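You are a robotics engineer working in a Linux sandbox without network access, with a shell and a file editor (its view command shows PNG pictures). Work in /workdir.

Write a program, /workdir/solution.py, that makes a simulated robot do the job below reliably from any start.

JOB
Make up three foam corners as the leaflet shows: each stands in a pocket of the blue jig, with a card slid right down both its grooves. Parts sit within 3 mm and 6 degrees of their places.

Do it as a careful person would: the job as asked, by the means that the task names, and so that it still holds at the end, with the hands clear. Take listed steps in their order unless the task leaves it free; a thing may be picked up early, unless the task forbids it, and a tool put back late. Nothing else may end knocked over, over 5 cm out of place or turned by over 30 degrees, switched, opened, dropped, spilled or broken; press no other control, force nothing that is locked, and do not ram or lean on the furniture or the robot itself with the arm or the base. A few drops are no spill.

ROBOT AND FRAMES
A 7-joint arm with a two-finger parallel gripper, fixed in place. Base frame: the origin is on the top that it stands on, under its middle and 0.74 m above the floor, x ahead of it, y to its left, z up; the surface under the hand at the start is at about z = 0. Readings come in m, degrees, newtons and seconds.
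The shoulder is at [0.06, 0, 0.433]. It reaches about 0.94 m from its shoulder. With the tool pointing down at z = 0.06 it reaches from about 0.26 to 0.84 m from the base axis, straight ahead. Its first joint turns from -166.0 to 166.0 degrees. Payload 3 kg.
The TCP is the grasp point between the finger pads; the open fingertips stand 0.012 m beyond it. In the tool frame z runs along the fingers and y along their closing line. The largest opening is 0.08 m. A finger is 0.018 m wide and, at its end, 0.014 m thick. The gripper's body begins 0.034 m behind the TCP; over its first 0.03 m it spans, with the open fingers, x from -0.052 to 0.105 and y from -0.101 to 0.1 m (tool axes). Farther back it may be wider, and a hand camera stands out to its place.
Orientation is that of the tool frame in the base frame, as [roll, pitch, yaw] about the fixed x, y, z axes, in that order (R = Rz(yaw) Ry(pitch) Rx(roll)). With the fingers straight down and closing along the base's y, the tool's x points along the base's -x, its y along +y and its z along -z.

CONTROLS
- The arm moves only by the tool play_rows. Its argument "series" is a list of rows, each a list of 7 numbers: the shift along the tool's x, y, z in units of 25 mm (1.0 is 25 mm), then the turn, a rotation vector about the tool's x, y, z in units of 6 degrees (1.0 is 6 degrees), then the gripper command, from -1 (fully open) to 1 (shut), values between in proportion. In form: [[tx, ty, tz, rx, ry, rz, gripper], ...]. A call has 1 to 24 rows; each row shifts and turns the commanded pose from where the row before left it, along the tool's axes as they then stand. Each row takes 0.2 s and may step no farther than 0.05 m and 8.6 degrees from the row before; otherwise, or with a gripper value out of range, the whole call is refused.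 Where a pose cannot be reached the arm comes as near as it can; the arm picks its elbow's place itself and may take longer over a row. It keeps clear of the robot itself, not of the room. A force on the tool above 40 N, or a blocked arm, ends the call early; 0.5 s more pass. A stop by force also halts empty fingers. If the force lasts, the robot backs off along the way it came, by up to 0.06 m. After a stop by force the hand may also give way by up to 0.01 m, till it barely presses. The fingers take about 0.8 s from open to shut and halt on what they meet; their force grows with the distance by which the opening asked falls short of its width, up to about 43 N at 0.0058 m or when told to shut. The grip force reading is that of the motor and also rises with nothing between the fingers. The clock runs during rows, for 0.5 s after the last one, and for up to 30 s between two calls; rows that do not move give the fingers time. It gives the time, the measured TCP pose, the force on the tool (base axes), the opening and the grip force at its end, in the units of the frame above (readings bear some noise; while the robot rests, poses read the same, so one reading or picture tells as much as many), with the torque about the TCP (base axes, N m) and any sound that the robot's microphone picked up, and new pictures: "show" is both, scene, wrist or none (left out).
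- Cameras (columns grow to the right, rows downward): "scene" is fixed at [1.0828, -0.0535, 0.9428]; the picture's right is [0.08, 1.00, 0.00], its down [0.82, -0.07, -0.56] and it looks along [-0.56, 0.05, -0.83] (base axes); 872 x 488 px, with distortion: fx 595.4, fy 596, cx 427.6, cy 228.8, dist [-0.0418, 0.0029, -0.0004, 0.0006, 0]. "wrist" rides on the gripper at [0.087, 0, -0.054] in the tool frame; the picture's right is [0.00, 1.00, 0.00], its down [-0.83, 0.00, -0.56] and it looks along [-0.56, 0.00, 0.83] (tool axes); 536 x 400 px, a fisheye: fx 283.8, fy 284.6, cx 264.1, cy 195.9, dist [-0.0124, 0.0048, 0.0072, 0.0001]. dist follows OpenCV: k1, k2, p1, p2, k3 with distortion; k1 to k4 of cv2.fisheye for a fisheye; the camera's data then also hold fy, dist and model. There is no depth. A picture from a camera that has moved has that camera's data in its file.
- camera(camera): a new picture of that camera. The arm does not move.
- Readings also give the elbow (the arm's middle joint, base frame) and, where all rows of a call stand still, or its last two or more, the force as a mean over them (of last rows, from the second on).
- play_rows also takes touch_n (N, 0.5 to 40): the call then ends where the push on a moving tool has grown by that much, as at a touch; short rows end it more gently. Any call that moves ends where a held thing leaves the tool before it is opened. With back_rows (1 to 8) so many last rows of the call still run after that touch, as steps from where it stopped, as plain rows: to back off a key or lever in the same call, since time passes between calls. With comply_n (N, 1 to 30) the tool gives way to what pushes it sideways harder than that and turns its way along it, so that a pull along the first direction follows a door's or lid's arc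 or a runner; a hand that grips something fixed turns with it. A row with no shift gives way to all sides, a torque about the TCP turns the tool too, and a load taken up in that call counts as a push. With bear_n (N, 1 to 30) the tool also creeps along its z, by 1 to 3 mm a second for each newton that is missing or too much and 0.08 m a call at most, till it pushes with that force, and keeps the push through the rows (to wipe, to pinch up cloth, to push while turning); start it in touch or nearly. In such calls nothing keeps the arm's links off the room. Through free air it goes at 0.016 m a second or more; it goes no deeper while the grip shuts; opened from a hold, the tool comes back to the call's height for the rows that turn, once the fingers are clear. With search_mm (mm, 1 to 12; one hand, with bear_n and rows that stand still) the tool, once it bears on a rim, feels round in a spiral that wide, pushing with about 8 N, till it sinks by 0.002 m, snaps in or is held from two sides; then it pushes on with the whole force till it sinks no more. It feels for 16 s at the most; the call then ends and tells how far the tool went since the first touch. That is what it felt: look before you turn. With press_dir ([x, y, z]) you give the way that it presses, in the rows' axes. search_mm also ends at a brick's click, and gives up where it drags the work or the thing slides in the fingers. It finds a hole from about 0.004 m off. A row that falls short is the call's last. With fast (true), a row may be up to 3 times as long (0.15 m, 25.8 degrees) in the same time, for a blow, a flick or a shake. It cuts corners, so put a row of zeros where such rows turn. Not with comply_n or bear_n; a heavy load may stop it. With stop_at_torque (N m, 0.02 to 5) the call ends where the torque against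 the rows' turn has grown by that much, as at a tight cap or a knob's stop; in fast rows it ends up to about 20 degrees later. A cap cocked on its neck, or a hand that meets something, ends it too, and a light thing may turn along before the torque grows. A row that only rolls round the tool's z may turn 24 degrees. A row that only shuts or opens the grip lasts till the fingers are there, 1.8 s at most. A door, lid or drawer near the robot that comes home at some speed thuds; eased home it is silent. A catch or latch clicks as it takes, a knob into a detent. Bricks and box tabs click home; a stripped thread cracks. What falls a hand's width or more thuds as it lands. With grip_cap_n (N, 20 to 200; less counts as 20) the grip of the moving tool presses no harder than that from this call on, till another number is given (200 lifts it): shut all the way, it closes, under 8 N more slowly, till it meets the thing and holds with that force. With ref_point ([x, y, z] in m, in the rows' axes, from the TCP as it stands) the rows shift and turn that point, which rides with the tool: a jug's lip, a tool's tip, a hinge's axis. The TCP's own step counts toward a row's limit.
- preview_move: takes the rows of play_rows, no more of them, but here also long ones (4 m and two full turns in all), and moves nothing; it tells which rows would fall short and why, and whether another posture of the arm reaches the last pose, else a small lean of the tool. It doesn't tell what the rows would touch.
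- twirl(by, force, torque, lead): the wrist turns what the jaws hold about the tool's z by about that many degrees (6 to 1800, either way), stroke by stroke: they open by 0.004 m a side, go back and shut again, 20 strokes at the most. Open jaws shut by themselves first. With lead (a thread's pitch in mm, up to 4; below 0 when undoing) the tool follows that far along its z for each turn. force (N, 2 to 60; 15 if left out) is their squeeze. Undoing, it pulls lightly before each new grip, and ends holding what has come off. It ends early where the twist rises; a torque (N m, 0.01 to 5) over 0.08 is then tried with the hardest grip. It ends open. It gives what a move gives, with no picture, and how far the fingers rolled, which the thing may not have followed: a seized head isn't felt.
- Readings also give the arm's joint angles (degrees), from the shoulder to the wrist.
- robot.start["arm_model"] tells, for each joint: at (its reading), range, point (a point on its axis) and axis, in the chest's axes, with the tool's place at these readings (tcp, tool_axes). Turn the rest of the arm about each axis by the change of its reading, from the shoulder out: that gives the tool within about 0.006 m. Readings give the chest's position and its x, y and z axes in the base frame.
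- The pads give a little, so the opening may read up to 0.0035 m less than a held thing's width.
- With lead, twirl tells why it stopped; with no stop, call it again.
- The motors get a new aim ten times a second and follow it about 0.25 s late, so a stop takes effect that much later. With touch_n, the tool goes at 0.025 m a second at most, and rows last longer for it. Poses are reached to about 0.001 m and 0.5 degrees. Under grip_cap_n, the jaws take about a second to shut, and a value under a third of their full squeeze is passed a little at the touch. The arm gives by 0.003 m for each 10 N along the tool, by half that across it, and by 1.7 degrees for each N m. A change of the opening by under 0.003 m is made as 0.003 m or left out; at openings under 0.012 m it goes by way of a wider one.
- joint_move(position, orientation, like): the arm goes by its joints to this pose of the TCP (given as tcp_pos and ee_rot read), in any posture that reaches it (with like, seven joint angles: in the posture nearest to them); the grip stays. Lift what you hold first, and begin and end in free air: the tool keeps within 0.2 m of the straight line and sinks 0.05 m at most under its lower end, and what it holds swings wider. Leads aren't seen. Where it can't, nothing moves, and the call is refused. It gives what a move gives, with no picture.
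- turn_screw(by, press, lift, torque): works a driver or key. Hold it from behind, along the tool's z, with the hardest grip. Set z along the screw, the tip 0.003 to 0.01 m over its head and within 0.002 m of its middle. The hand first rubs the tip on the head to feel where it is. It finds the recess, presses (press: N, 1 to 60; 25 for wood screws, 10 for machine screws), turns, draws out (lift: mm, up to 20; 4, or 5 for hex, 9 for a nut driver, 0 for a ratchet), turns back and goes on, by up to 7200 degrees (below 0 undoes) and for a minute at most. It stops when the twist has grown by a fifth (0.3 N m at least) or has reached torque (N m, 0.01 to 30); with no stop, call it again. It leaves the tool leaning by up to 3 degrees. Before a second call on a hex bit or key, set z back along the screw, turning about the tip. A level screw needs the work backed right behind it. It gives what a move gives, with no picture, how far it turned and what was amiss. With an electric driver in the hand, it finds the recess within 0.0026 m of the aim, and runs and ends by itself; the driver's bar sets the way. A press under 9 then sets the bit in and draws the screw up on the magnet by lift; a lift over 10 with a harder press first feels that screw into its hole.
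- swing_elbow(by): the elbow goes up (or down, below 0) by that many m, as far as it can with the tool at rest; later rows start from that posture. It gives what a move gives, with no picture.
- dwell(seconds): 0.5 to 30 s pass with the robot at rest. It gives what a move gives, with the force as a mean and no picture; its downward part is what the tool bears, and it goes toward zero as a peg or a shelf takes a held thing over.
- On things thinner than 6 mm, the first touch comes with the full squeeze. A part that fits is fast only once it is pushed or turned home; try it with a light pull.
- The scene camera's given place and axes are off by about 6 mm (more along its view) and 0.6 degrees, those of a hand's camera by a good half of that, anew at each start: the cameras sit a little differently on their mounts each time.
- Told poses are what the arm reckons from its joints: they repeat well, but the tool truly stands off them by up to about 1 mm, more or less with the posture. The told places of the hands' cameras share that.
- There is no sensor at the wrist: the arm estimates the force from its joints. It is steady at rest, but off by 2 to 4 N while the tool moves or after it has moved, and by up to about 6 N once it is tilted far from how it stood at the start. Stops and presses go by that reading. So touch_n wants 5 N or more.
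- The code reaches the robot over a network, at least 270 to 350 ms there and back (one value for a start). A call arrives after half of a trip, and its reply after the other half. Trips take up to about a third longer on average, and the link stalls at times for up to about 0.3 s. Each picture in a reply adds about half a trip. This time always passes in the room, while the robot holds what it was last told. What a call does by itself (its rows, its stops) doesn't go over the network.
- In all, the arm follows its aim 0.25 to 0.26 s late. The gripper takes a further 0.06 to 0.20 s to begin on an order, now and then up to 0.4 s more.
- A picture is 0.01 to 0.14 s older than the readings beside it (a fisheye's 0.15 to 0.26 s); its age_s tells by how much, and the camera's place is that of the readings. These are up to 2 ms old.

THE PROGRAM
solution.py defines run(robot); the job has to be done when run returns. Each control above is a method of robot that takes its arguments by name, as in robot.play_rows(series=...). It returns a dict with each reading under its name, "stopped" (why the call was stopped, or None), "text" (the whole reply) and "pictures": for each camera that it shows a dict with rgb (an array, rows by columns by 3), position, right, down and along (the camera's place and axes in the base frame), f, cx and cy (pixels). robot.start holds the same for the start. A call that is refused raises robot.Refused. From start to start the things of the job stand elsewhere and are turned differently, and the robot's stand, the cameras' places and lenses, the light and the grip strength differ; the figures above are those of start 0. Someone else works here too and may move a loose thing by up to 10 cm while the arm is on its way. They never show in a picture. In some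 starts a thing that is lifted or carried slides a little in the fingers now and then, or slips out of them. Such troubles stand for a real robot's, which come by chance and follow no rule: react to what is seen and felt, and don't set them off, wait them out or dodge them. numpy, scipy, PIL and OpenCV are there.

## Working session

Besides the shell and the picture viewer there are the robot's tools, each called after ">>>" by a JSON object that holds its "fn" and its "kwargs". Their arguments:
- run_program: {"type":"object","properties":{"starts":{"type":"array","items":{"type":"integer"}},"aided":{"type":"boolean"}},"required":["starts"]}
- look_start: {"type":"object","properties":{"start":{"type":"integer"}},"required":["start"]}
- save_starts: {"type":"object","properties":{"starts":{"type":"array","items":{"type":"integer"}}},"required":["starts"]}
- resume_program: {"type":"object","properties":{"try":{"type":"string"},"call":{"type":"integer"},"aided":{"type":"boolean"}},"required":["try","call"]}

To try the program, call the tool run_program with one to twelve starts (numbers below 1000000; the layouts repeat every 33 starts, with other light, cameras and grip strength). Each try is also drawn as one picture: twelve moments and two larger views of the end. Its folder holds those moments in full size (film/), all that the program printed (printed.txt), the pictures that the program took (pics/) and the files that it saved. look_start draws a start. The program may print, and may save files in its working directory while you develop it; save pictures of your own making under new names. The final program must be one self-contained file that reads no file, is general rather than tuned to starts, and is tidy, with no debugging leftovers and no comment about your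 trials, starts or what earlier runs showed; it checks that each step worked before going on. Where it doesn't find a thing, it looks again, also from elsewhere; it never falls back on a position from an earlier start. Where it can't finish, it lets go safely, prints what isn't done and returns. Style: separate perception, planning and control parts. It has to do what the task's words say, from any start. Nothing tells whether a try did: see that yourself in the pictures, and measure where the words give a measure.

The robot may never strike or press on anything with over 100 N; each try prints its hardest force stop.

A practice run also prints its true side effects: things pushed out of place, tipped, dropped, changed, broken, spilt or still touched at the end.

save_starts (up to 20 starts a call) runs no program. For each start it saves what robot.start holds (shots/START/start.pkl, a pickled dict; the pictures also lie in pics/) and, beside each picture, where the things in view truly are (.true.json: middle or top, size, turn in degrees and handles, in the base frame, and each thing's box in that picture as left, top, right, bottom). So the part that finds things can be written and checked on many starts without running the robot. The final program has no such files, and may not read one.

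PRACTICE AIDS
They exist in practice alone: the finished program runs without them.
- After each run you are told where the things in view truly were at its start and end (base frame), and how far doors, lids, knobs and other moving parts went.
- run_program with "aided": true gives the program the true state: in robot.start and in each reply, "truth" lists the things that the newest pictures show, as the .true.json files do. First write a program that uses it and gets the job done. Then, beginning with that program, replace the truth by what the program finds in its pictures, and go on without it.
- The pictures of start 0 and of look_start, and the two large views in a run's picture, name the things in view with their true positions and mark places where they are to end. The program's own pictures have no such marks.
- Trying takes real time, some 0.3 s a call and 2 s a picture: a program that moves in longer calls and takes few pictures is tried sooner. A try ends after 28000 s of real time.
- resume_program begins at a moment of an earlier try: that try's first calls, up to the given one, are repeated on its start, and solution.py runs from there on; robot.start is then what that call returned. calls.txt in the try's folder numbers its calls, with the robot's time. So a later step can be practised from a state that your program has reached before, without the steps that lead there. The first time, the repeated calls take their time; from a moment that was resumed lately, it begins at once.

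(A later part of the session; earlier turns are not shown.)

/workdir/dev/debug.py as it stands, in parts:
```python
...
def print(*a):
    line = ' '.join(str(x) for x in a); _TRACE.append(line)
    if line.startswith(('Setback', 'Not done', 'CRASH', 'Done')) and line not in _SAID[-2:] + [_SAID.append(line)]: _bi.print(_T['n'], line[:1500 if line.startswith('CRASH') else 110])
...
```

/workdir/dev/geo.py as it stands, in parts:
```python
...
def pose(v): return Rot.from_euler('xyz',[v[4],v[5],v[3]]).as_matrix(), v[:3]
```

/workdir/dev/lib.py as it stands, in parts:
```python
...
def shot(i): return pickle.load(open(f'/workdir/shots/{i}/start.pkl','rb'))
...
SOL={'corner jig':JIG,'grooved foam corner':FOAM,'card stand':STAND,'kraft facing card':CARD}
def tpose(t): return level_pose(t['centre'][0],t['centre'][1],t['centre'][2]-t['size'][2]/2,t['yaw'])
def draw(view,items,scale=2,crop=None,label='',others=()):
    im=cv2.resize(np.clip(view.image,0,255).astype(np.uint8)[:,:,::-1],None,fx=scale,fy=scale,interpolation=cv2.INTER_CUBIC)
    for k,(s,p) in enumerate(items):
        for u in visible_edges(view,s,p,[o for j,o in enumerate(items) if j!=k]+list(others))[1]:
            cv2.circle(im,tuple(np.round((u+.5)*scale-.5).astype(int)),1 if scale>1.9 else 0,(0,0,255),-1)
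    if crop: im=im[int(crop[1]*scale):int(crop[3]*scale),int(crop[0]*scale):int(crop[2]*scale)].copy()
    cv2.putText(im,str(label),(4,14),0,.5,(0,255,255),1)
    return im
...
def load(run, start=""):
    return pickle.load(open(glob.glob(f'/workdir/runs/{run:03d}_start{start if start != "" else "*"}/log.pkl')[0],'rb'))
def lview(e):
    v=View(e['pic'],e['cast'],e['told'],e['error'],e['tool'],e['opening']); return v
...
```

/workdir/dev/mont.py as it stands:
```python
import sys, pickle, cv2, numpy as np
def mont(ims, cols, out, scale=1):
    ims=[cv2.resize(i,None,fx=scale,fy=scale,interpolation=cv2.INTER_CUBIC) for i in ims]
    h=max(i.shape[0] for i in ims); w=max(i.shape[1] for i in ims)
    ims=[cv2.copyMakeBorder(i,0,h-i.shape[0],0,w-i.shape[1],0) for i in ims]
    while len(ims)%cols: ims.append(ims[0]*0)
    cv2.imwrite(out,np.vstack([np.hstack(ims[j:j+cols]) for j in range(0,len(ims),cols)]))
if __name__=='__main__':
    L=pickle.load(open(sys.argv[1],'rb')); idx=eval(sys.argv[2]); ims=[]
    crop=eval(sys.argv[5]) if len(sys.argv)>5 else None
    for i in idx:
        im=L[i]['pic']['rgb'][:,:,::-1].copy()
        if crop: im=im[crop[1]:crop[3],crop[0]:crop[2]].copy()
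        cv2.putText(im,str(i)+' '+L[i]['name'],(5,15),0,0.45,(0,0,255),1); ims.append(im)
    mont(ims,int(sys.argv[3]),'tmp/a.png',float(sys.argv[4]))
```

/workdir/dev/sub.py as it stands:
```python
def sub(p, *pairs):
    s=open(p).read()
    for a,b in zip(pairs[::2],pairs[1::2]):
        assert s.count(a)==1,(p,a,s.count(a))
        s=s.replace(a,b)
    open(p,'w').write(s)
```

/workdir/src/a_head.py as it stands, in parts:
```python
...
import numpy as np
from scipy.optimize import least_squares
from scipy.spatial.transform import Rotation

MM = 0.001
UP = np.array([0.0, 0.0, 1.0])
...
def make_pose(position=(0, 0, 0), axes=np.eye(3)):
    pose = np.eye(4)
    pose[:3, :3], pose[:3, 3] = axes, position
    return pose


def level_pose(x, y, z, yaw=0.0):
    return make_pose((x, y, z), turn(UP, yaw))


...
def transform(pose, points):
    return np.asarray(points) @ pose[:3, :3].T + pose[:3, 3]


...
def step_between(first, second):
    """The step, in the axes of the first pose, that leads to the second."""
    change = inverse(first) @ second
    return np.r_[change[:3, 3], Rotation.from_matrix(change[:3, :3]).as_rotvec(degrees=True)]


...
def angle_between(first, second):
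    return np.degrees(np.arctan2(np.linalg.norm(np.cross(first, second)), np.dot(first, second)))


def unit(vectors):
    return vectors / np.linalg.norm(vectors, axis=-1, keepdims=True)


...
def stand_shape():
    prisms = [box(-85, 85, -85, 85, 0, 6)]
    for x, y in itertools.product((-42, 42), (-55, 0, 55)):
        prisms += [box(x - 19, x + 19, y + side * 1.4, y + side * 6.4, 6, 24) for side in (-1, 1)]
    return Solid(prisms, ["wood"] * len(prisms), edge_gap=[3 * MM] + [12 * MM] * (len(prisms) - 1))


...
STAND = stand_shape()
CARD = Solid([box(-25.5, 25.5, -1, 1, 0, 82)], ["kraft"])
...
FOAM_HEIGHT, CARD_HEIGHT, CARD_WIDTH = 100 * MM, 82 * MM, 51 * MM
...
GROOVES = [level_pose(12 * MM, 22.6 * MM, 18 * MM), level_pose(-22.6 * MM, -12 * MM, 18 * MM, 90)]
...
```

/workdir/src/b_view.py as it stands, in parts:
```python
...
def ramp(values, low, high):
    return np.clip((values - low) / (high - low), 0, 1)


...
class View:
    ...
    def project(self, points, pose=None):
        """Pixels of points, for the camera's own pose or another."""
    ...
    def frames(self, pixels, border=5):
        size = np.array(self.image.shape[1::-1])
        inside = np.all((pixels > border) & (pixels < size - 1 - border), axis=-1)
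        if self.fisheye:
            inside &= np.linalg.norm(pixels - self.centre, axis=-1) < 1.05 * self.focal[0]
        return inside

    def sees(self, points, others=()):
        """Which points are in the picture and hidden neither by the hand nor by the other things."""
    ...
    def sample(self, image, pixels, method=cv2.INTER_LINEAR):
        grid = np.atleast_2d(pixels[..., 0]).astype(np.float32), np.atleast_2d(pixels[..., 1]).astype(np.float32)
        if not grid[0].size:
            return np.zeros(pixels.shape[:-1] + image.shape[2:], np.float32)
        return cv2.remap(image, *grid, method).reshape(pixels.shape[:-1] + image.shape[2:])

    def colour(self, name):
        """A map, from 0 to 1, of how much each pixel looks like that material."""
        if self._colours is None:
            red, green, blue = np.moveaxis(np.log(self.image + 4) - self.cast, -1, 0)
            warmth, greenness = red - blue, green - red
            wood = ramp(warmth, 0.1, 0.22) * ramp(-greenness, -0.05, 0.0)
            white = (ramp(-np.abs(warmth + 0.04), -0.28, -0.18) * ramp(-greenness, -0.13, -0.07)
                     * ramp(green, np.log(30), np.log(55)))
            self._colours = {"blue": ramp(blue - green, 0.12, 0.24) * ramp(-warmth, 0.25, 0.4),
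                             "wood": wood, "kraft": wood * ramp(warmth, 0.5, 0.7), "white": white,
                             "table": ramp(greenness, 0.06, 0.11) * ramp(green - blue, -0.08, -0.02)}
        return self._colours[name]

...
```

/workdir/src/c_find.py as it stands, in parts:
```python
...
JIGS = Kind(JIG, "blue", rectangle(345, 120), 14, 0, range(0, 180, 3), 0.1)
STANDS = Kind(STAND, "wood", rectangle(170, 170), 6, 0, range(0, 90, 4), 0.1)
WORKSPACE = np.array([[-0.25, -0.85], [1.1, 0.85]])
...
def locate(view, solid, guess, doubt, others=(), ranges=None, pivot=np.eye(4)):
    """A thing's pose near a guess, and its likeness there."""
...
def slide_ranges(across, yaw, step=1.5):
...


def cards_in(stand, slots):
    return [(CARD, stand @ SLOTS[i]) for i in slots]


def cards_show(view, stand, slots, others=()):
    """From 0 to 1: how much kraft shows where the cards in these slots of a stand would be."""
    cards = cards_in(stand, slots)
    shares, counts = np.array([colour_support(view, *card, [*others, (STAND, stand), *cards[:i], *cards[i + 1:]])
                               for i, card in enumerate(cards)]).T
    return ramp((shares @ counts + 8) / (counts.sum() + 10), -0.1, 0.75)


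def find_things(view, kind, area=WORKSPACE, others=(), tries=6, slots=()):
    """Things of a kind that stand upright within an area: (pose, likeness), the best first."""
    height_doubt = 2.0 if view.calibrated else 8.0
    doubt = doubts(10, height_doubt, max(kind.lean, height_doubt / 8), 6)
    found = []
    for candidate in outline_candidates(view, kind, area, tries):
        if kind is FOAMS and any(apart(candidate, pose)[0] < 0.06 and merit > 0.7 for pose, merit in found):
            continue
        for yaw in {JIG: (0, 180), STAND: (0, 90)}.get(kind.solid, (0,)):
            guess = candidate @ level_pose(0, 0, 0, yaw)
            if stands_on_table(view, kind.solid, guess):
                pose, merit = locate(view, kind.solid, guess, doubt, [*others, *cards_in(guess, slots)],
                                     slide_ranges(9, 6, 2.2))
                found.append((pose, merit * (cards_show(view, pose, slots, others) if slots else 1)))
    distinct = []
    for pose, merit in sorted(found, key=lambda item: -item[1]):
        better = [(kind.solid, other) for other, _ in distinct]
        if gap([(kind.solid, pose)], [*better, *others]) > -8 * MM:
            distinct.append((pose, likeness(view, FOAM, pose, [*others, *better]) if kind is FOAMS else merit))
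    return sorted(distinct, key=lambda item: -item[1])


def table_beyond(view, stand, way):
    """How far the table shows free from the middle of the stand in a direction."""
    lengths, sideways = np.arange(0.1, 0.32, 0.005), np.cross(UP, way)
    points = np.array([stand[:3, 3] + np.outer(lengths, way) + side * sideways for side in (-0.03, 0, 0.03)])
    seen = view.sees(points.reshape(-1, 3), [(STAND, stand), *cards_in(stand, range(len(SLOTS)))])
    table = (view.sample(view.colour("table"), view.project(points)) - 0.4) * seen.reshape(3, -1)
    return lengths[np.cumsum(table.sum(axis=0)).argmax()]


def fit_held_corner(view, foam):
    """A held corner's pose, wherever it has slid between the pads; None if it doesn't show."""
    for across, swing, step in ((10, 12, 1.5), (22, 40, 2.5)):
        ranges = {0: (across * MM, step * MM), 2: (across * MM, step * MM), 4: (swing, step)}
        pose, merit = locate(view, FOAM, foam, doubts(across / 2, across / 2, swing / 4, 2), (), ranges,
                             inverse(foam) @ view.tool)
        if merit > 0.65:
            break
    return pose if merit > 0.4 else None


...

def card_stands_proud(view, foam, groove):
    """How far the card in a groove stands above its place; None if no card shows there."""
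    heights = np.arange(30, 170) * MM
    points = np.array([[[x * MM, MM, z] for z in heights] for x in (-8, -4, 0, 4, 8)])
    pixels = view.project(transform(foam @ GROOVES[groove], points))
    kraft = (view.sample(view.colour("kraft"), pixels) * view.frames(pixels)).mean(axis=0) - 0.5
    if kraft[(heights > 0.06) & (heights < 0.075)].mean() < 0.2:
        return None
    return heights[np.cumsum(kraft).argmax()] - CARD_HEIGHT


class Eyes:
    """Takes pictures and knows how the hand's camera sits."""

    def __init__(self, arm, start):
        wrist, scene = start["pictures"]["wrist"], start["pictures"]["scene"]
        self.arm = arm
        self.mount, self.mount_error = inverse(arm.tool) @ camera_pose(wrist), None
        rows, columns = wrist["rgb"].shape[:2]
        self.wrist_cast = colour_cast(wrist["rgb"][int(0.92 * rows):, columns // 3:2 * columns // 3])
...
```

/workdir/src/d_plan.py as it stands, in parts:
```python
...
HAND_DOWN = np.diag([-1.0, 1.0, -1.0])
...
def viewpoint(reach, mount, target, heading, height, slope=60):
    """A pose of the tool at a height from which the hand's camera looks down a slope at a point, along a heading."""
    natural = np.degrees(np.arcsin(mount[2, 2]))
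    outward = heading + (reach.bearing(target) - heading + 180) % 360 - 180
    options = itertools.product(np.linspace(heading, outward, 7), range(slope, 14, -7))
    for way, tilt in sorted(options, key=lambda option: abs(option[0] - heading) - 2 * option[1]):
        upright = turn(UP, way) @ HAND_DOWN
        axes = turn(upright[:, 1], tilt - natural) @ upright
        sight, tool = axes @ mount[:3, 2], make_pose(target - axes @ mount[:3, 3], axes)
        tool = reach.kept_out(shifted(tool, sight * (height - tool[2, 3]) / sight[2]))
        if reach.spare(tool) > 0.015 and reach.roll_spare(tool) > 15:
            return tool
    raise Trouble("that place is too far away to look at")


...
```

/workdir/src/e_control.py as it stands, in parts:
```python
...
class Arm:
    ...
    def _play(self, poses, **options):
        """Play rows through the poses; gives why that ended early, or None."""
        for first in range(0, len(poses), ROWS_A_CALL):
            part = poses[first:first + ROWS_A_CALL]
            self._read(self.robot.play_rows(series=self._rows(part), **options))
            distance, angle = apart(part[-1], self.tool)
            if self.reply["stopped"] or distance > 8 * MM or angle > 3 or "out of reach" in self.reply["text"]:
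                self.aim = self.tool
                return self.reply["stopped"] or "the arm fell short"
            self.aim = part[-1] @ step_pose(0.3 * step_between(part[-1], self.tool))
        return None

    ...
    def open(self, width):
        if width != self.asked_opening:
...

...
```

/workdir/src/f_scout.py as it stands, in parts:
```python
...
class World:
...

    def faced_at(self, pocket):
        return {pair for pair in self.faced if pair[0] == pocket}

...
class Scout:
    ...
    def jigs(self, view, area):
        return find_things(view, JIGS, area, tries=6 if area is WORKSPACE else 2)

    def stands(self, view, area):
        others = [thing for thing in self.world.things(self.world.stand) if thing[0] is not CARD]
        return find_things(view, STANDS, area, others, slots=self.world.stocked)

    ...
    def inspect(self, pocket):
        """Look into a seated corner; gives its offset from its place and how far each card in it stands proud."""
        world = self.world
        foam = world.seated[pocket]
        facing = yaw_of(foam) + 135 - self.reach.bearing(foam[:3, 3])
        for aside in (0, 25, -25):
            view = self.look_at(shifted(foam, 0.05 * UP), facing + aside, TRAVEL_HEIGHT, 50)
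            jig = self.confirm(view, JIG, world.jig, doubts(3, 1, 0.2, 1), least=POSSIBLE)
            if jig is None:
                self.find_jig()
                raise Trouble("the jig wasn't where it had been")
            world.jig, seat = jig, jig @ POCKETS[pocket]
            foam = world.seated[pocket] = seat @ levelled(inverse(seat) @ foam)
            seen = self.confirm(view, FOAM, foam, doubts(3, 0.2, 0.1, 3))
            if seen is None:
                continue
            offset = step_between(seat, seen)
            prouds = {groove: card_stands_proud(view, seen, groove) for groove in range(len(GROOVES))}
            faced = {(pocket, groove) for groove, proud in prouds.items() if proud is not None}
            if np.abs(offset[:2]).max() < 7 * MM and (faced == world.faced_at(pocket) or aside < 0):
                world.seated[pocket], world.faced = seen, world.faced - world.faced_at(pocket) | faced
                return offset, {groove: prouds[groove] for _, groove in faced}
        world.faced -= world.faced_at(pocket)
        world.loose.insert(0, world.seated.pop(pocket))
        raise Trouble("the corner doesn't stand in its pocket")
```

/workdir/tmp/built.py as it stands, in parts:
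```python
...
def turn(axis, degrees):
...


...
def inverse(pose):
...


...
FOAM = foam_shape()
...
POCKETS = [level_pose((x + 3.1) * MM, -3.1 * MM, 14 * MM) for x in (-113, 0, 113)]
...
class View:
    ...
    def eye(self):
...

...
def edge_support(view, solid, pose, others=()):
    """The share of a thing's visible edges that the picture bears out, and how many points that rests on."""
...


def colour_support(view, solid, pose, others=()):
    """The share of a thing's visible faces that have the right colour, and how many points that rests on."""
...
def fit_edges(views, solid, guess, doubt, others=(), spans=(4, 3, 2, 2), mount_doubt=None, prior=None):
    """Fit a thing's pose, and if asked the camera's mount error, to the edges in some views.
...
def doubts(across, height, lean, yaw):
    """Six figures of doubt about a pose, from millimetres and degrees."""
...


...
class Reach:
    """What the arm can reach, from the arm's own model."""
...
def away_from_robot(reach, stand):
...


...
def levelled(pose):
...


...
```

View /workdir/tmp/a.png

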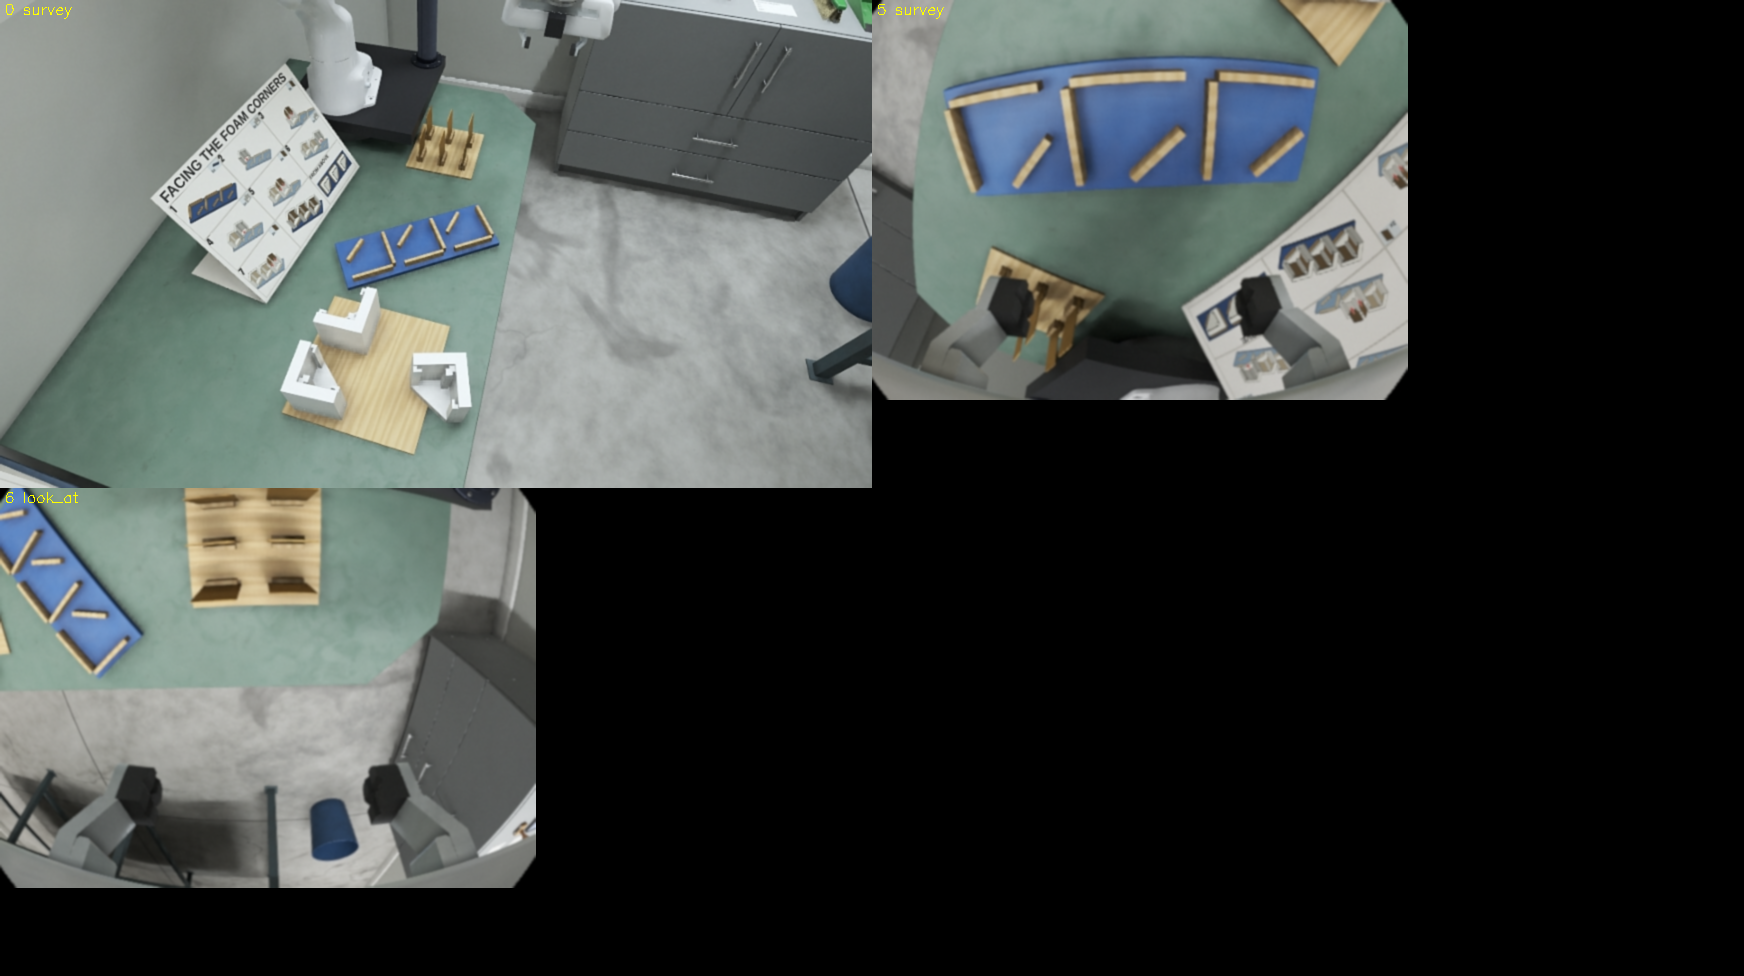

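```bash
cd /workdir; cp -r src tmp/src_before_stray; cat > tmp/e.py <<'E'
exec(open('dev/sub.py').read())
sub('src/a_head.py','y + side * 6.4, 6, 24','y + side * 8.4, 6, 24',
 'from scipy.spatial.transform import Rotation\n','from scipy.spatial.transform import Rotation\nfrom scipy.stats import siegelslopes\n')
sub('src/b_view.py','''"wood": wood, "kraft": wood * ramp(warmth, 0.5, 0.7), "white": white,
''','''"wood": wood, "kraft": wood * ramp(warmth, 0.55, 0.75), "white": white,
                             "dull kraft": wood * ramp(warmth, 0.15, 0.45),
''')
s=open('src/c_find.py').read()
a=s.index('def table_beyond'); b=s.index('def fit_held_corner')
s=s[:a]+'''def table_edge(view, start, others):
    """The table's edge as a pose on it whose y points off the table, sought along the y of the start pose."""
    sides, lengths = np.arange(-0.12, 0.125, 0.01), np.arange(0, 0.35, MM)
    points = transform(start, [[x, y, 0] for x in sides for y in lengths])
    seen = view.sees(points, others).reshape(len(sides), -1)
    table = view.sample(view.colour("table"), view.project(points).reshape(len(sides), -1, 2))
    ends = np.cumsum((table - 0.5) * seen, axis=1).argmax(axis=1)
    clear = np.array([10 < end < len(lengths) - 10 and row[end - 10:end + 10].all() for row, end in zip(seen, ends)])
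    if clear.sum() < 6:
        return None
    slope, length = siegelslopes(lengths[ends[clear]] + MM / 2, sides[clear])
    return start @ level_pose(0, length, 0, np.degrees(np.arctan(slope)))


'''+s[b:]
a=s.index('    heights = np.arange(30, 170) * MM'); b=s.index('class Eyes')
s=s[:a]+'''    heights = np.arange(60, 170) * MM
    points = np.array([[[x * MM, MM, z] for z in heights] for x in (-8, -4, 0, 4, 8)])
    pixels = view.project(transform(foam @ GROOVES[groove], points))
    kraft = np.median(view.sample(view.colour("dull kraft"), pixels) * view.frames(pixels), axis=0) > 0.5
    if kraft[:15].mean() < 0.6:
        return None
    return heights[8 + np.convolve(kraft[8:], np.ones(3))[2:].argmin()] - MM / 2 - CARD_HEIGHT


'''+s[b:]
open('src/c_find.py','w').write(s)
sub('src/e_control.py','distance > 8 * MM or angle > 3','distance > 12 * MM or angle > 4')
E
python3 tmp/e.py; cat > dev/tproud.py <<'E'
exec(open('/workdir/dev/lib.py').read())
for run,st in [(19,s) for s in (1,2,5,7,8,9,10,11,14,15,16,17)]+[(18,13),(18,6)]:
    L=load(run,st); out=[]; ed=[]
    for i,e in enumerate(L):
        if e['cam']!='wrist' or e['name']!='look_at': continue
        fs=[f for f in e['fits'] if 'foam' in f['name'] and f['guess'] is not None and f['merit']>.55]
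        if fs:
            v=lview(e)
            for g in (0,1):
                c=fs[0]['pose']@GROOVES[g]; there=any(np.linalg.norm(transform(c,CARD.middle)-t['centre'])<.006 for t in e['truth'])
                p=card_stands_proud(v,fs[0]['pose'],g)
                if there or p is not None: out.append(('' if there else '!')+('None' if p is None else '%.0f'%(p*1e3)))
        fs=[f for f in e['fits'] if f['name']=='card stand' and f['merit']>.68 and f['guess'] is None]
        if fs and not ed:
            v=lview(e); s=levelled(fs[0]['pose']); R=Reach(shot(st)); aw=away_from_robot(R,s)
            s0=make_pose(s[:3,3],np.c_[np.cross(aw,UP),aw,UP]); E=table_edge(v,s0,[(STAND,s),*cards_in(s,range(6))])
            ed.append(None if E is None else step_between(s0,E)[[1,5]]*[1e3,1])
    print(st,ed,' '.join(out[:40]))
E
python3 dev/tproud.py
```

```text
1 [array([214.5,   0. ])] -1 -1 -1 -1 -1 -1 -1 -1 1 1 -1 -1 1 -1 -1 1 1 1 1 1 1 1 -1 -1 -1 -1 -1 1 1 1 1 -1 -1 1 1 1 1 -1 1 1
2 [array([213.5,   0. ])] -1 -1 -1 1 1 1 1 1 1 -1 -1 1 1 1 1
5 [array([213.5,   0. ])] 1 1 1 1 1 -1 3 3 -1 1 1 1 1 2 -1 3 -1 3 1
7 [array([213.77,   0.53])] 1 1 1 1 1 1 1 2 2 1 1 1 1 1 2
8 [array([211.83,  -4.76])] -1 -1 1 -1 -1 1 1 1 1 1 -1 1 -1 1 1 1
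9 [array([212.5,   0. ])] 1 1 1 1 1 1 1 1 1 1 1 1 1 1 1
10 [array([214.49,  -6.19])] 1 1 1 1 1 1 1 1 1 1 1 1 1 1 1
11 [array([210.5 ,  19.29])] 1 1 1 1 1 1 1 1 1 1 1 1 1 1 1
14 [array([213.5,   0. ])] 
15 [array([214.5,   0. ])] 1 1 1 2 1 1 1 1 1 2 1 1 1 1 1 2 -1 1 1
16 [array([213.5,   0. ])] None None 1 None 1 None 1 1 2 1 2 1 1 1 1 None 1 None 1 1 2 1 1 1 1
17 [array([212.5,   0. ])] 1 1 1 1 1 1 1 1 1 1 1 1 1 1 1
13 [array([212.5,   0. ])] 1 1 1 1 1 1 1 1 2 1 1 1 1 1 2
6 [array([205.7 ,   6.84])] 1 1 1 1 1 1 1 2 2 1 1 1 1 1 2 1
```

```bash
cd /workdir; cat > tmp/t.py <<'E'
exec(open('/workdir/dev/lib.py').read())
L=load(19,16); ims=[]
for i,e in enumerate(L):
    if e['cam']!='wrist' or e['name']!='look_at': continue
    fs=[f for f in e['fits'] if 'foam' in f['name'] and f['guess'] is not None and f['merit']>.55]
    if fs:
        v=lview(e)
        for g in (0,1):
            c=fs[0]['pose']@GROOVES[g]; there=any(np.linalg.norm(transform(c,CARD.middle)-t['centre'])<.006 for t in e['truth'])
            if there and card_stands_proud(v,fs[0]['pose'],g) is None:
                px=v.project(transform(c,[[0,MM,z*MM] for z in range(50,90,4)]))
                r,gg,b=np.moveaxis(np.log(v.sample(v.image,px)+4)-v.cast,-1,0)
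                print(i,g,(r-b),(r-gg),np.exp(gg).round())
                u=px.mean(0); ims.append(draw(v,[],3,(max(0,u[0]-80),max(0,u[1]-70),u[0]+80,u[1]+70),i))
mont(ims[:4],4,'tmp/a.png')
E
python3 tmp/t.py
```

```text
19 0 [-0.03 -0.03 -0.03 -0.03 -0.03 -0.03 -0.03  0.1   0.42  0.06] [0.01 0.01 0.01 0.01 0.01 0.01 0.01 0.05 0.16 0.03] [214. 215. 215. 214. 213. 210. 208. 155.  92.  75.]
20 0 [-0.03 -0.03 -0.03 -0.03 -0.03 -0.02  0.05  0.32  0.44  0.21] [0.01 0.01 0.01 0.01 0.01 0.01 0.04 0.13 0.17 0.1 ] [209. 211. 214. 215. 214. 212. 180. 117.  89.  64.]
25 0 [-0.03 -0.03 -0.03 -0.03 -0.03 -0.03 -0.03  0.1   0.42  0.09] [0.01 0.01 0.01 0.01 0.01 0.01 0.01 0.06 0.17 0.05] [220. 223. 224. 224. 224. 224. 224. 170. 114.  98.]
26 0 [-0.03 -0.03 -0.02 -0.03 -0.03 -0.02  0.05  0.31  0.45  0.2 ] [0.01 0.01 0.01 0.01 0.01 0.02 0.04 0.14 0.18 0.09] [221. 224. 226. 227. 227. 227. 200. 138. 112.  91.]
61 0 [-0.03 -0.03 -0.03 -0.03 -0.03 -0.03 -0.03  0.1   0.41  0.09] [0.01 0.01 0.01 0.01 0.01 0.01 0.01 0.06 0.16 0.04] [213. 216. 218. 217. 216. 217. 216. 158. 102.  76.]
62 0 [-0.03 -0.03 -0.02 -0.03 -0.03 -0.02  0.04  0.27  0.44  0.25] [0.01 0.01 0.01 0.01 0.01 0.02 0.04 0.12 0.17 0.11] [212. 214. 217. 219. 220. 221. 194. 133. 105.  89.]
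```

View /workdir/tmp/a.png

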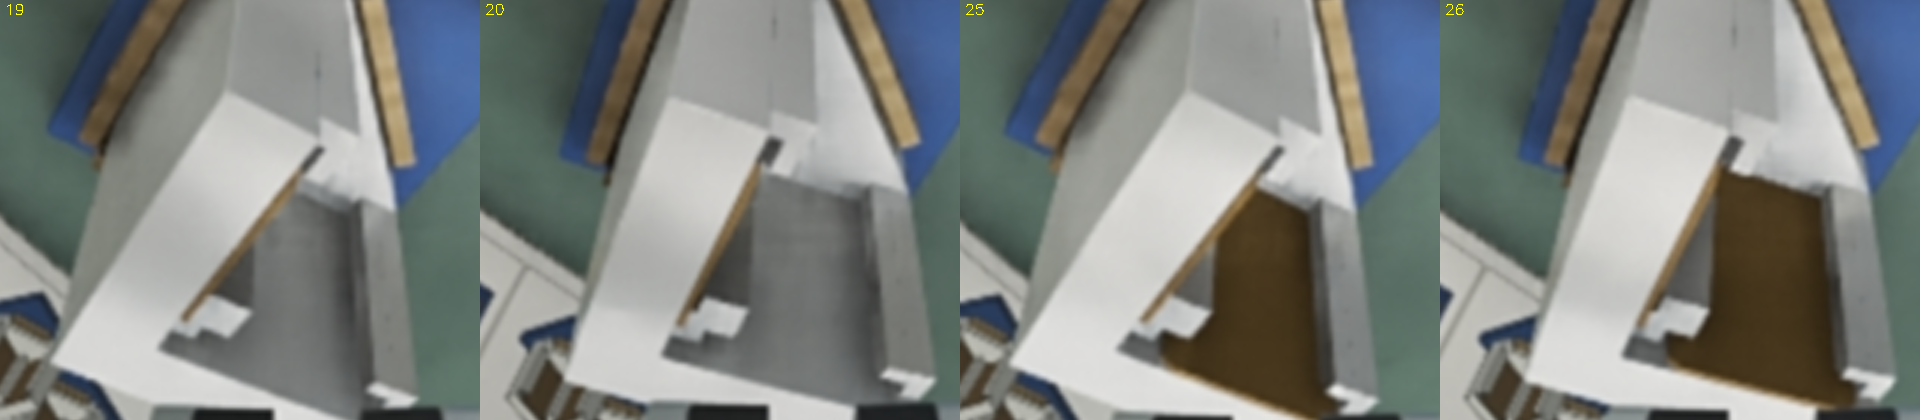

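```bash
cd /workdir; cat > tmp/e.py <<'E'
exec(open('dev/sub.py').read())
sub('src/d_plan.py','''    options = itertools.product(np.linspace(heading, outward, 7), range(slope, 14, -7))
    for way, tilt in sorted(options, key=lambda option: abs(option[0] - heading) - 2 * option[1]):
        upright = turn(UP, way) @ HAND_DOWN
        axes = turn(upright[:, 1], tilt - natural) @ upright
        sight, tool = axes @ mount[:3, 2], make_pose(target - axes @ mount[:3, 3], axes)
''','''    options = itertools.product(np.linspace(heading, outward, 7), range(slope, 14, -7), (0, 20, -20, 40, -40))
    for way, tilt, pan in sorted(options, key=lambda o: abs(o[0] - heading) - 2 * o[1] + abs(o[2]) / 3):
        upright = turn(UP, way + pan) @ HAND_DOWN
        axes = turn(upright[:, 1], tilt - natural) @ upright
        sight, tool = turn(UP, -pan) @ axes @ mount[:3, 2], make_pose(target - axes @ mount[:3, 3], axes)
''')
sub('src/f_scout.py','''            prouds = {groove: card_stands_proud(view, seen, groove) for groove in range(len(GROOVES))}
            faced''','''            prouds = {groove: card_stands_proud(view, seen, groove) if groove_shows(view, seen, groove)
                      else 0.0 if (pocket, groove) in world.faced else None for groove in range(len(GROOVES))}
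            faced''',
'''        return find_things(view, JIGS, area, tries=6 if area is WORKSPACE else 2)
''','''        return find_things(view, JIGS, area, tries=6 if area is WORKSPACE else 2, load=self.world.jig_load())
''')
sub('src/c_find.py','def card_stands_proud','''def groove_shows(view, foam, groove):
    """Whether a view looks at the open side of a groove."""
    return transform(inverse(foam @ GROOVES[groove]), view.eye)[1] < -0.03


def card_stands_proud''',
'''def find_things(view, kind, area=WORKSPACE, others=(), tries=6, slots=()):
    """Things of a kind that stand upright within an area: (pose, likeness), the best first."""
''','''def find_things(view, kind, area=WORKSPACE, others=(), tries=6, load=()):
    """Things of a kind that stand upright within an area: (pose, likeness), the best first.

    The load is what such a thing carries, as (shape, pose in its frame).
    """
''',
'''                pose, merit = locate(view, kind.solid, guess, doubt, [*others, *cards_in(guess, slots)],
                                     slide_ranges(9, 6, 2.2))
                found.append((pose, merit * (cards_show(view, pose, slots, others) if slots else 1)))
''','''                pose, merit = locate(view, kind.solid, guess, doubt, [*others, *placed(guess, load)],
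                                     slide_ranges(9, 6, 2.2))
                found.append((pose, merit * (cards_show(view, pose, load, others) if kind is STANDS and load else 1)))
''',
'''def cards_show(view, stand, slots, others=()):
    """From 0 to 1: how much kraft shows where the cards in these slots of a stand would be."""
    cards = cards_in(stand, slots)
''','''def cards_show(view, stand, load, others=()):
    """From 0 to 1: how much kraft shows where the cards of a stand would be."""
    cards = placed(stand, load)
''',
'''def cards_in(stand, slots):
''','''def placed(pose, parts):
    return [(solid, pose @ place) for solid, place in parts]


def cards_in(stand, slots):
''')
sub('src/f_scout.py','slots=self.world.stocked)','load=cards_in(np.eye(4), self.world.stocked))',
'''    def faced_at(self''','''    def jig_load(self):
        return [(FOAM, POCKETS[pocket]) for pocket in self.seated]

    def faced_at(self''')
E
python3 tmp/e.py; cat dev/exp4.py | head -40; python3 - <<'E'
import pickle
d=pickle.load(open('/workdir/shots/0/start.pkl','rb')); print(d['arm_model'])
E
```

```text
import re
def run(robot):
    reach=Reach(robot.start); arm=Arm(robot,reach)
    def pv(poses):
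        rows=[[*(s[:3]/0.025).tolist(),*(s[3:]/6).tolist(),0] for s in map(step_between,[arm.aim]+poses,poses)]
        return robot.preview_move(series=rows)['text']
    def G(x,y,z,h): return make_pose((x,y,z), turn(UP,h)@HAND_DOWN)
    arm.open(0.022)
    arm.move(at_height(arm.aim,0.35))
    for h in (0,180):
        arm.travel(G(0.05,0.36,0.19,h))
        for x in (0.033,0.083,0.133,0.16):
            out=[]
            for z in (0.080,0.086,0.125,0.16,0.18,0.2,0.22):
                ys=np.arange(0.29,0.225,-0.003)
                t=pv([G(x,0.31,z,h)]+[G(x,y,z,h) for y in ys])
                m=re.search(r'short: row (\d+)',t)
                out.append('z%d:%s'%(z*1e3,'ok' if not m else '%.0f'%(ys[max(0,int(m.group(1))-2)]*1e3)))
            print(h,x,out)
    for h in (-45,135):
        arm.travel(G(0.38,0.2,0.19,h))
        for t0 in (-0.083,0.0):
            out=[]
            for z in (0.080,0.086,0.125,0.16,0.18,0.2,0.22):
                ns=np.arange(0.36,0.225,-0.006); P=lambda n:G((n-t0)*.7071,(n+t0)*.7071,z,h)
                t=pv([P(0.38)]+[P(n) for n in ns])
                m=re.search(r'short: row (\d+)',t)
                out.append('z%d:%s'%(z*1e3,'ok' if not m else 'r%.0f'%(reach.radius(P(ns[max(0,int(m.group(1))-2)]))*1e3)))
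            print(h,t0,out)
    print(pv([arm.aim]))
{'at': [41.4, -12.25, -62.86, 149.78, -18.14, 37.31, -6.32], 'range': [[-164.0, 164.0], [-99.0, 99.0], [-164.0, 164.0], [6.0, 174.0], [-164.0, 164.0], [-33.0, 179.0], [-209.0, 119.0]], 'point': [[0.06, 0.0, 0.0], [0.06, 0.0, 0.0], [0.0097, -0.0443, 0.3088], [0.0858, -0.0751, 0.3168], [0.3762, -0.1329, 0.0588], [0.3762, -0.1329, 0.0588], [0.4636, -0.1426, -0.0483]], 'axis': [[0.0, 0.0, 1.0], [-0.6614, 0.7501, 0.0], [-0.1592, -0.1403, 0.9772], [0.3506, 0.9173, 0.1888], [0.6021, -0.0663, -0.7957], [0.1098, 0.994, 0.0003], [-0.0004, 0.0004, -1.0]], 'slides': [False, False, False, False, False, False, False], 'tcp': [0.4636, -0.1425, -0.1483], 'tool_axes': [[-1.0, -0.0003, 0.0004], [-0.0003, 1.0, 0.0004], [-0.0004, 0.0004, -1.0]]}
```

```bash
cd /workdir; cat > src/c_stray.py <<'E'


CARD_FACE = np.array(list(itertools.product(np.linspace(-22, 22, 7), [0], np.linspace(-37.5, 37.5, 11)))) * MM
CARD_OUTLINE = np.array([[-25.5, 0, 0], [25.5, 0, 0], [25.5, 0, 82], [-25.5, 0, 82]]) * MM
END_FOR_END = make_pose(CARD_HEIGHT * UP, np.diag([-1.0, 1.0, -1.0]))


def stray_evidence(view, things):
    """A map: 1 where kraft shows that no known card explains, 0 where a card could be hidden, and else -1."""
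    def covered(parts):
        cover = np.zeros(view.image.shape[:2], np.uint8)
        for solid, pose in parts:
            pixels = view.project(transform(pose, solid.edge_points))
            cv2.fillConvexPoly(cover, cv2.convexHull(np.round(pixels).astype(np.int32)), 1)
        return cv2.dilate(cover, np.ones((5, 5), np.uint8)) > 0

    kraft = cv2.morphologyEx(view.colour("kraft"), cv2.MORPH_OPEN, np.ones((5, 5), np.uint8))
    hidden = covered(view.hand + [thing for thing in things if thing[0] is FOAM])
    evidence = np.where(hidden, kraft, 2 * kraft - 1) * ~covered(thing for thing in things if thing[0] is CARD)
    return cv2.GaussianBlur(evidence.astype(np.float32), (0, 0), 1.5)


def stray_hints(views, maps, area, count=3):
    """Places within an area where the views agree on unexplained kraft, the likeliest first."""
    cell = 6 * MM
    grid = np.stack(np.meshgrid(*(np.arange(*span, cell) for span in [*area.T, (MM, 0.125)]), indexing="ij"), axis=-1)
    votes = 0
    for view, evidence in zip(views, maps):
        pixels = view.project(grid.reshape(len(grid), -1, 3))
        vote = view.sample(evidence, pixels) * view.frames(pixels)
        votes = votes + np.minimum(vote, 3 * vote).reshape(grid.shape[:3])
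    mass, hints = gaussian_filter(np.maximum(votes - len(views) / 3, 0), 2.5), []
    while len(hints) < count and mass.max() > 0.02:
        hints.append(grid[np.unravel_index(mass.argmax(), mass.shape)])
        mass[np.linalg.norm(grid - hints[-1], axis=-1) < 0.06] = 0
    return hints


def stray_guesses(views, maps, hint, tribes=10, brood=60):
    """Poses of a card near a hint that cover the most evidence, bred from random ones; the best first."""
    def merits(middles, turns):
        axes = turns.as_matrix()
        points = middles[:, None] + CARD_FACE @ axes.transpose(0, 2, 1)
        total = 10 * np.minimum(points[..., 2].min(axis=1), 0)
        for view, evidence in zip(views, maps):
            pixels = view.project(points)
            facing = np.abs(np.sum(unit(view.eye - middles) * axes[..., 1], axis=1))
            facing *= (np.linalg.norm(view.eye - hint) / np.linalg.norm(view.eye - middles, axis=1)) ** 2
            total += facing * (view.sample(evidence, pixels) * view.frames(pixels)).mean(axis=1)
        return total

    chance = np.random.default_rng(0)
    middles, turns = hint + chance.normal(0, 0.01, (3000, 3)), Rotation.from_quat(chance.normal(size=(3000, 4)))
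    best = np.argsort(-merits(middles, turns))[:3 * tribes:3]
    for spread in np.geomspace(1, 0.04, 22):
        parents = np.repeat(best, brood)
        steps = chance.normal(0, spread, (len(parents), 6)) * (np.arange(len(parents)) % brood > 0)[:, None]
        middles, turns = middles[parents] + 0.008 * steps[:, :3], turns[parents] * Rotation.from_rotvec(steps[:, 3:] / 3)
        scores = merits(middles, turns)
        best = scores.reshape(tribes, brood).argmax(axis=1) + brood * np.arange(tribes)
    return [make_pose(middles[i], turns[i].as_matrix()) @ make_pose(-CARD.middle) for i in best[np.argsort(-scores[best])]]


def stray_likeness(views, card, things):
    edges, counts = np.array([edge_support(view, CARD, card, things) for view in views]).T
    colours, areas = np.array([colour_support(view, CARD, card, things) for view in views]).T
    return edges @ counts / (counts.sum() + 10) * ramp(colours @ areas / (areas.sum() + 10), 0.3, 0.7)


def find_stray(views, area, things):
    """A card within an area that is none of the known things: (pose, likeness), or None."""
    maps, found = [stray_evidence(view, things) for view in views], []
    for hint in stray_hints(views, maps, area):
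        for guess in stray_guesses(views, maps, hint)[:4]:
            card = fit_edges(views, CARD, guess, doubts(5, 5, 6, 6), things)[0]
            found.append((card, stray_likeness(views, card, things)))
        if max(merit for _, merit in found) > 0.7:
            break
    return max(found, key=lambda item: item[1], default=None)


def corner_fullness(views, card, things):
    """How much more kraft shows in a card's top corners than in its bottom ones, which are cut off."""
    corners = transform(card, CARD_OUTLINE + 1.3 * MM * np.sign(CARD.middle - CARD_OUTLINE))
    fullness = np.array([np.where(view.sees(corners, things), view.sample(view.colour("kraft"), view.project(corners)),
                                  0.5) for view in views])
    return fullness[:, 2:].mean() - fullness[:, :2].mean()
E
python3 - <<'E'
exec(open('/workdir/dev/sub.py').read())
sub('/workdir/src/a_head.py','from scipy.optimize import','from scipy.ndimage import gaussian_filter\nfrom scipy.optimize import')
E
cat > dev/tstray.py <<'E'
exec(open('/workdir/dev/lib.py').read())
import time
def known(e):
    T=[]; S=[]
    for t in e['truth']:
        if t['name'] in SOL:
            if t['name']=='kraft facing card' and (t['tilt']>5): S.append(t)
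            else: T.append((SOL[t['name']],tpose(t)))
    return T,S
ims=[]
for run,st,idx in ((15,4,[32,33]),(19,14,[18,19,20]),(19,15,[27,28,29])):
    L=load(run,st); V=[lview(L[i]) for i in idx]; T,S=known(L[idx[-1]])
    t0=time.time(); c=np.array(S[0]['centre']); r=find_stray(V,c[:2]+np.array([[-.2],[.17]]),T)
    print(run,st,S[0],'%.1fs'%(time.time()-t0))
    if r: print('  ',(transform(r[0],CARD.middle)-c)*1e3,'tilt',angle_between(r[0][:3,2],UP),'merit',r[1],'full',corner_fullness(V,r[0],T))
    for v in V:
        u=v.project(c); crop=(max(0,u[0]-100),max(0,u[1]-80),u[0]+100,u[1]+80)
        ims.append(draw(v,[(CARD,r[0])] if r else [],2,crop,f'{run}_{st}',T))
        ev=stray_evidence(v,T); ims.append(cv2.resize(np.dstack([(ev*127+127).astype(np.uint8)]*3)[int(crop[1]):int(crop[3]),int(crop[0]):int(crop[2])],None,fx=2,fy=2))
mont(ims,4,'/workdir/tmp/a.png')
E
python3 dev/tstray.py
```

```text
15 4 {'name': 'kraft facing card', 'centre': [0.034, 0.377, 0.024], 'size': [0.051, 0.002, 0.082], 'yaw': -179.0, 'tilt': 115, 'foot_top_z': [0.006, 0.043]} 0.4s
   [-0.55 -0.11  0.43] tilt 115.14164455332165 merit 0.8333333333333334 full -0.16644114
19 14 {'name': 'kraft facing card', 'centre': [0.159, 0.338, 0.046], 'size': [0.051, 0.002, 0.082], 'yaw': 175.0, 'tilt': 12, 'foot_top_z': [0.006, 0.086]} 0.0s
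19 15 {'name': 'kraft facing card', 'centre': [0.136, 0.413, 0.042], 'size': [0.051, 0.002, 0.082], 'yaw': -179.0, 'tilt': 31, 'foot_top_z': [0.006, 0.077]} 0.6s
   [ 0.54  0.65 -0.  ] tilt 31.064189545936387 merit 0.8669724770642202 full 0.09393355
```

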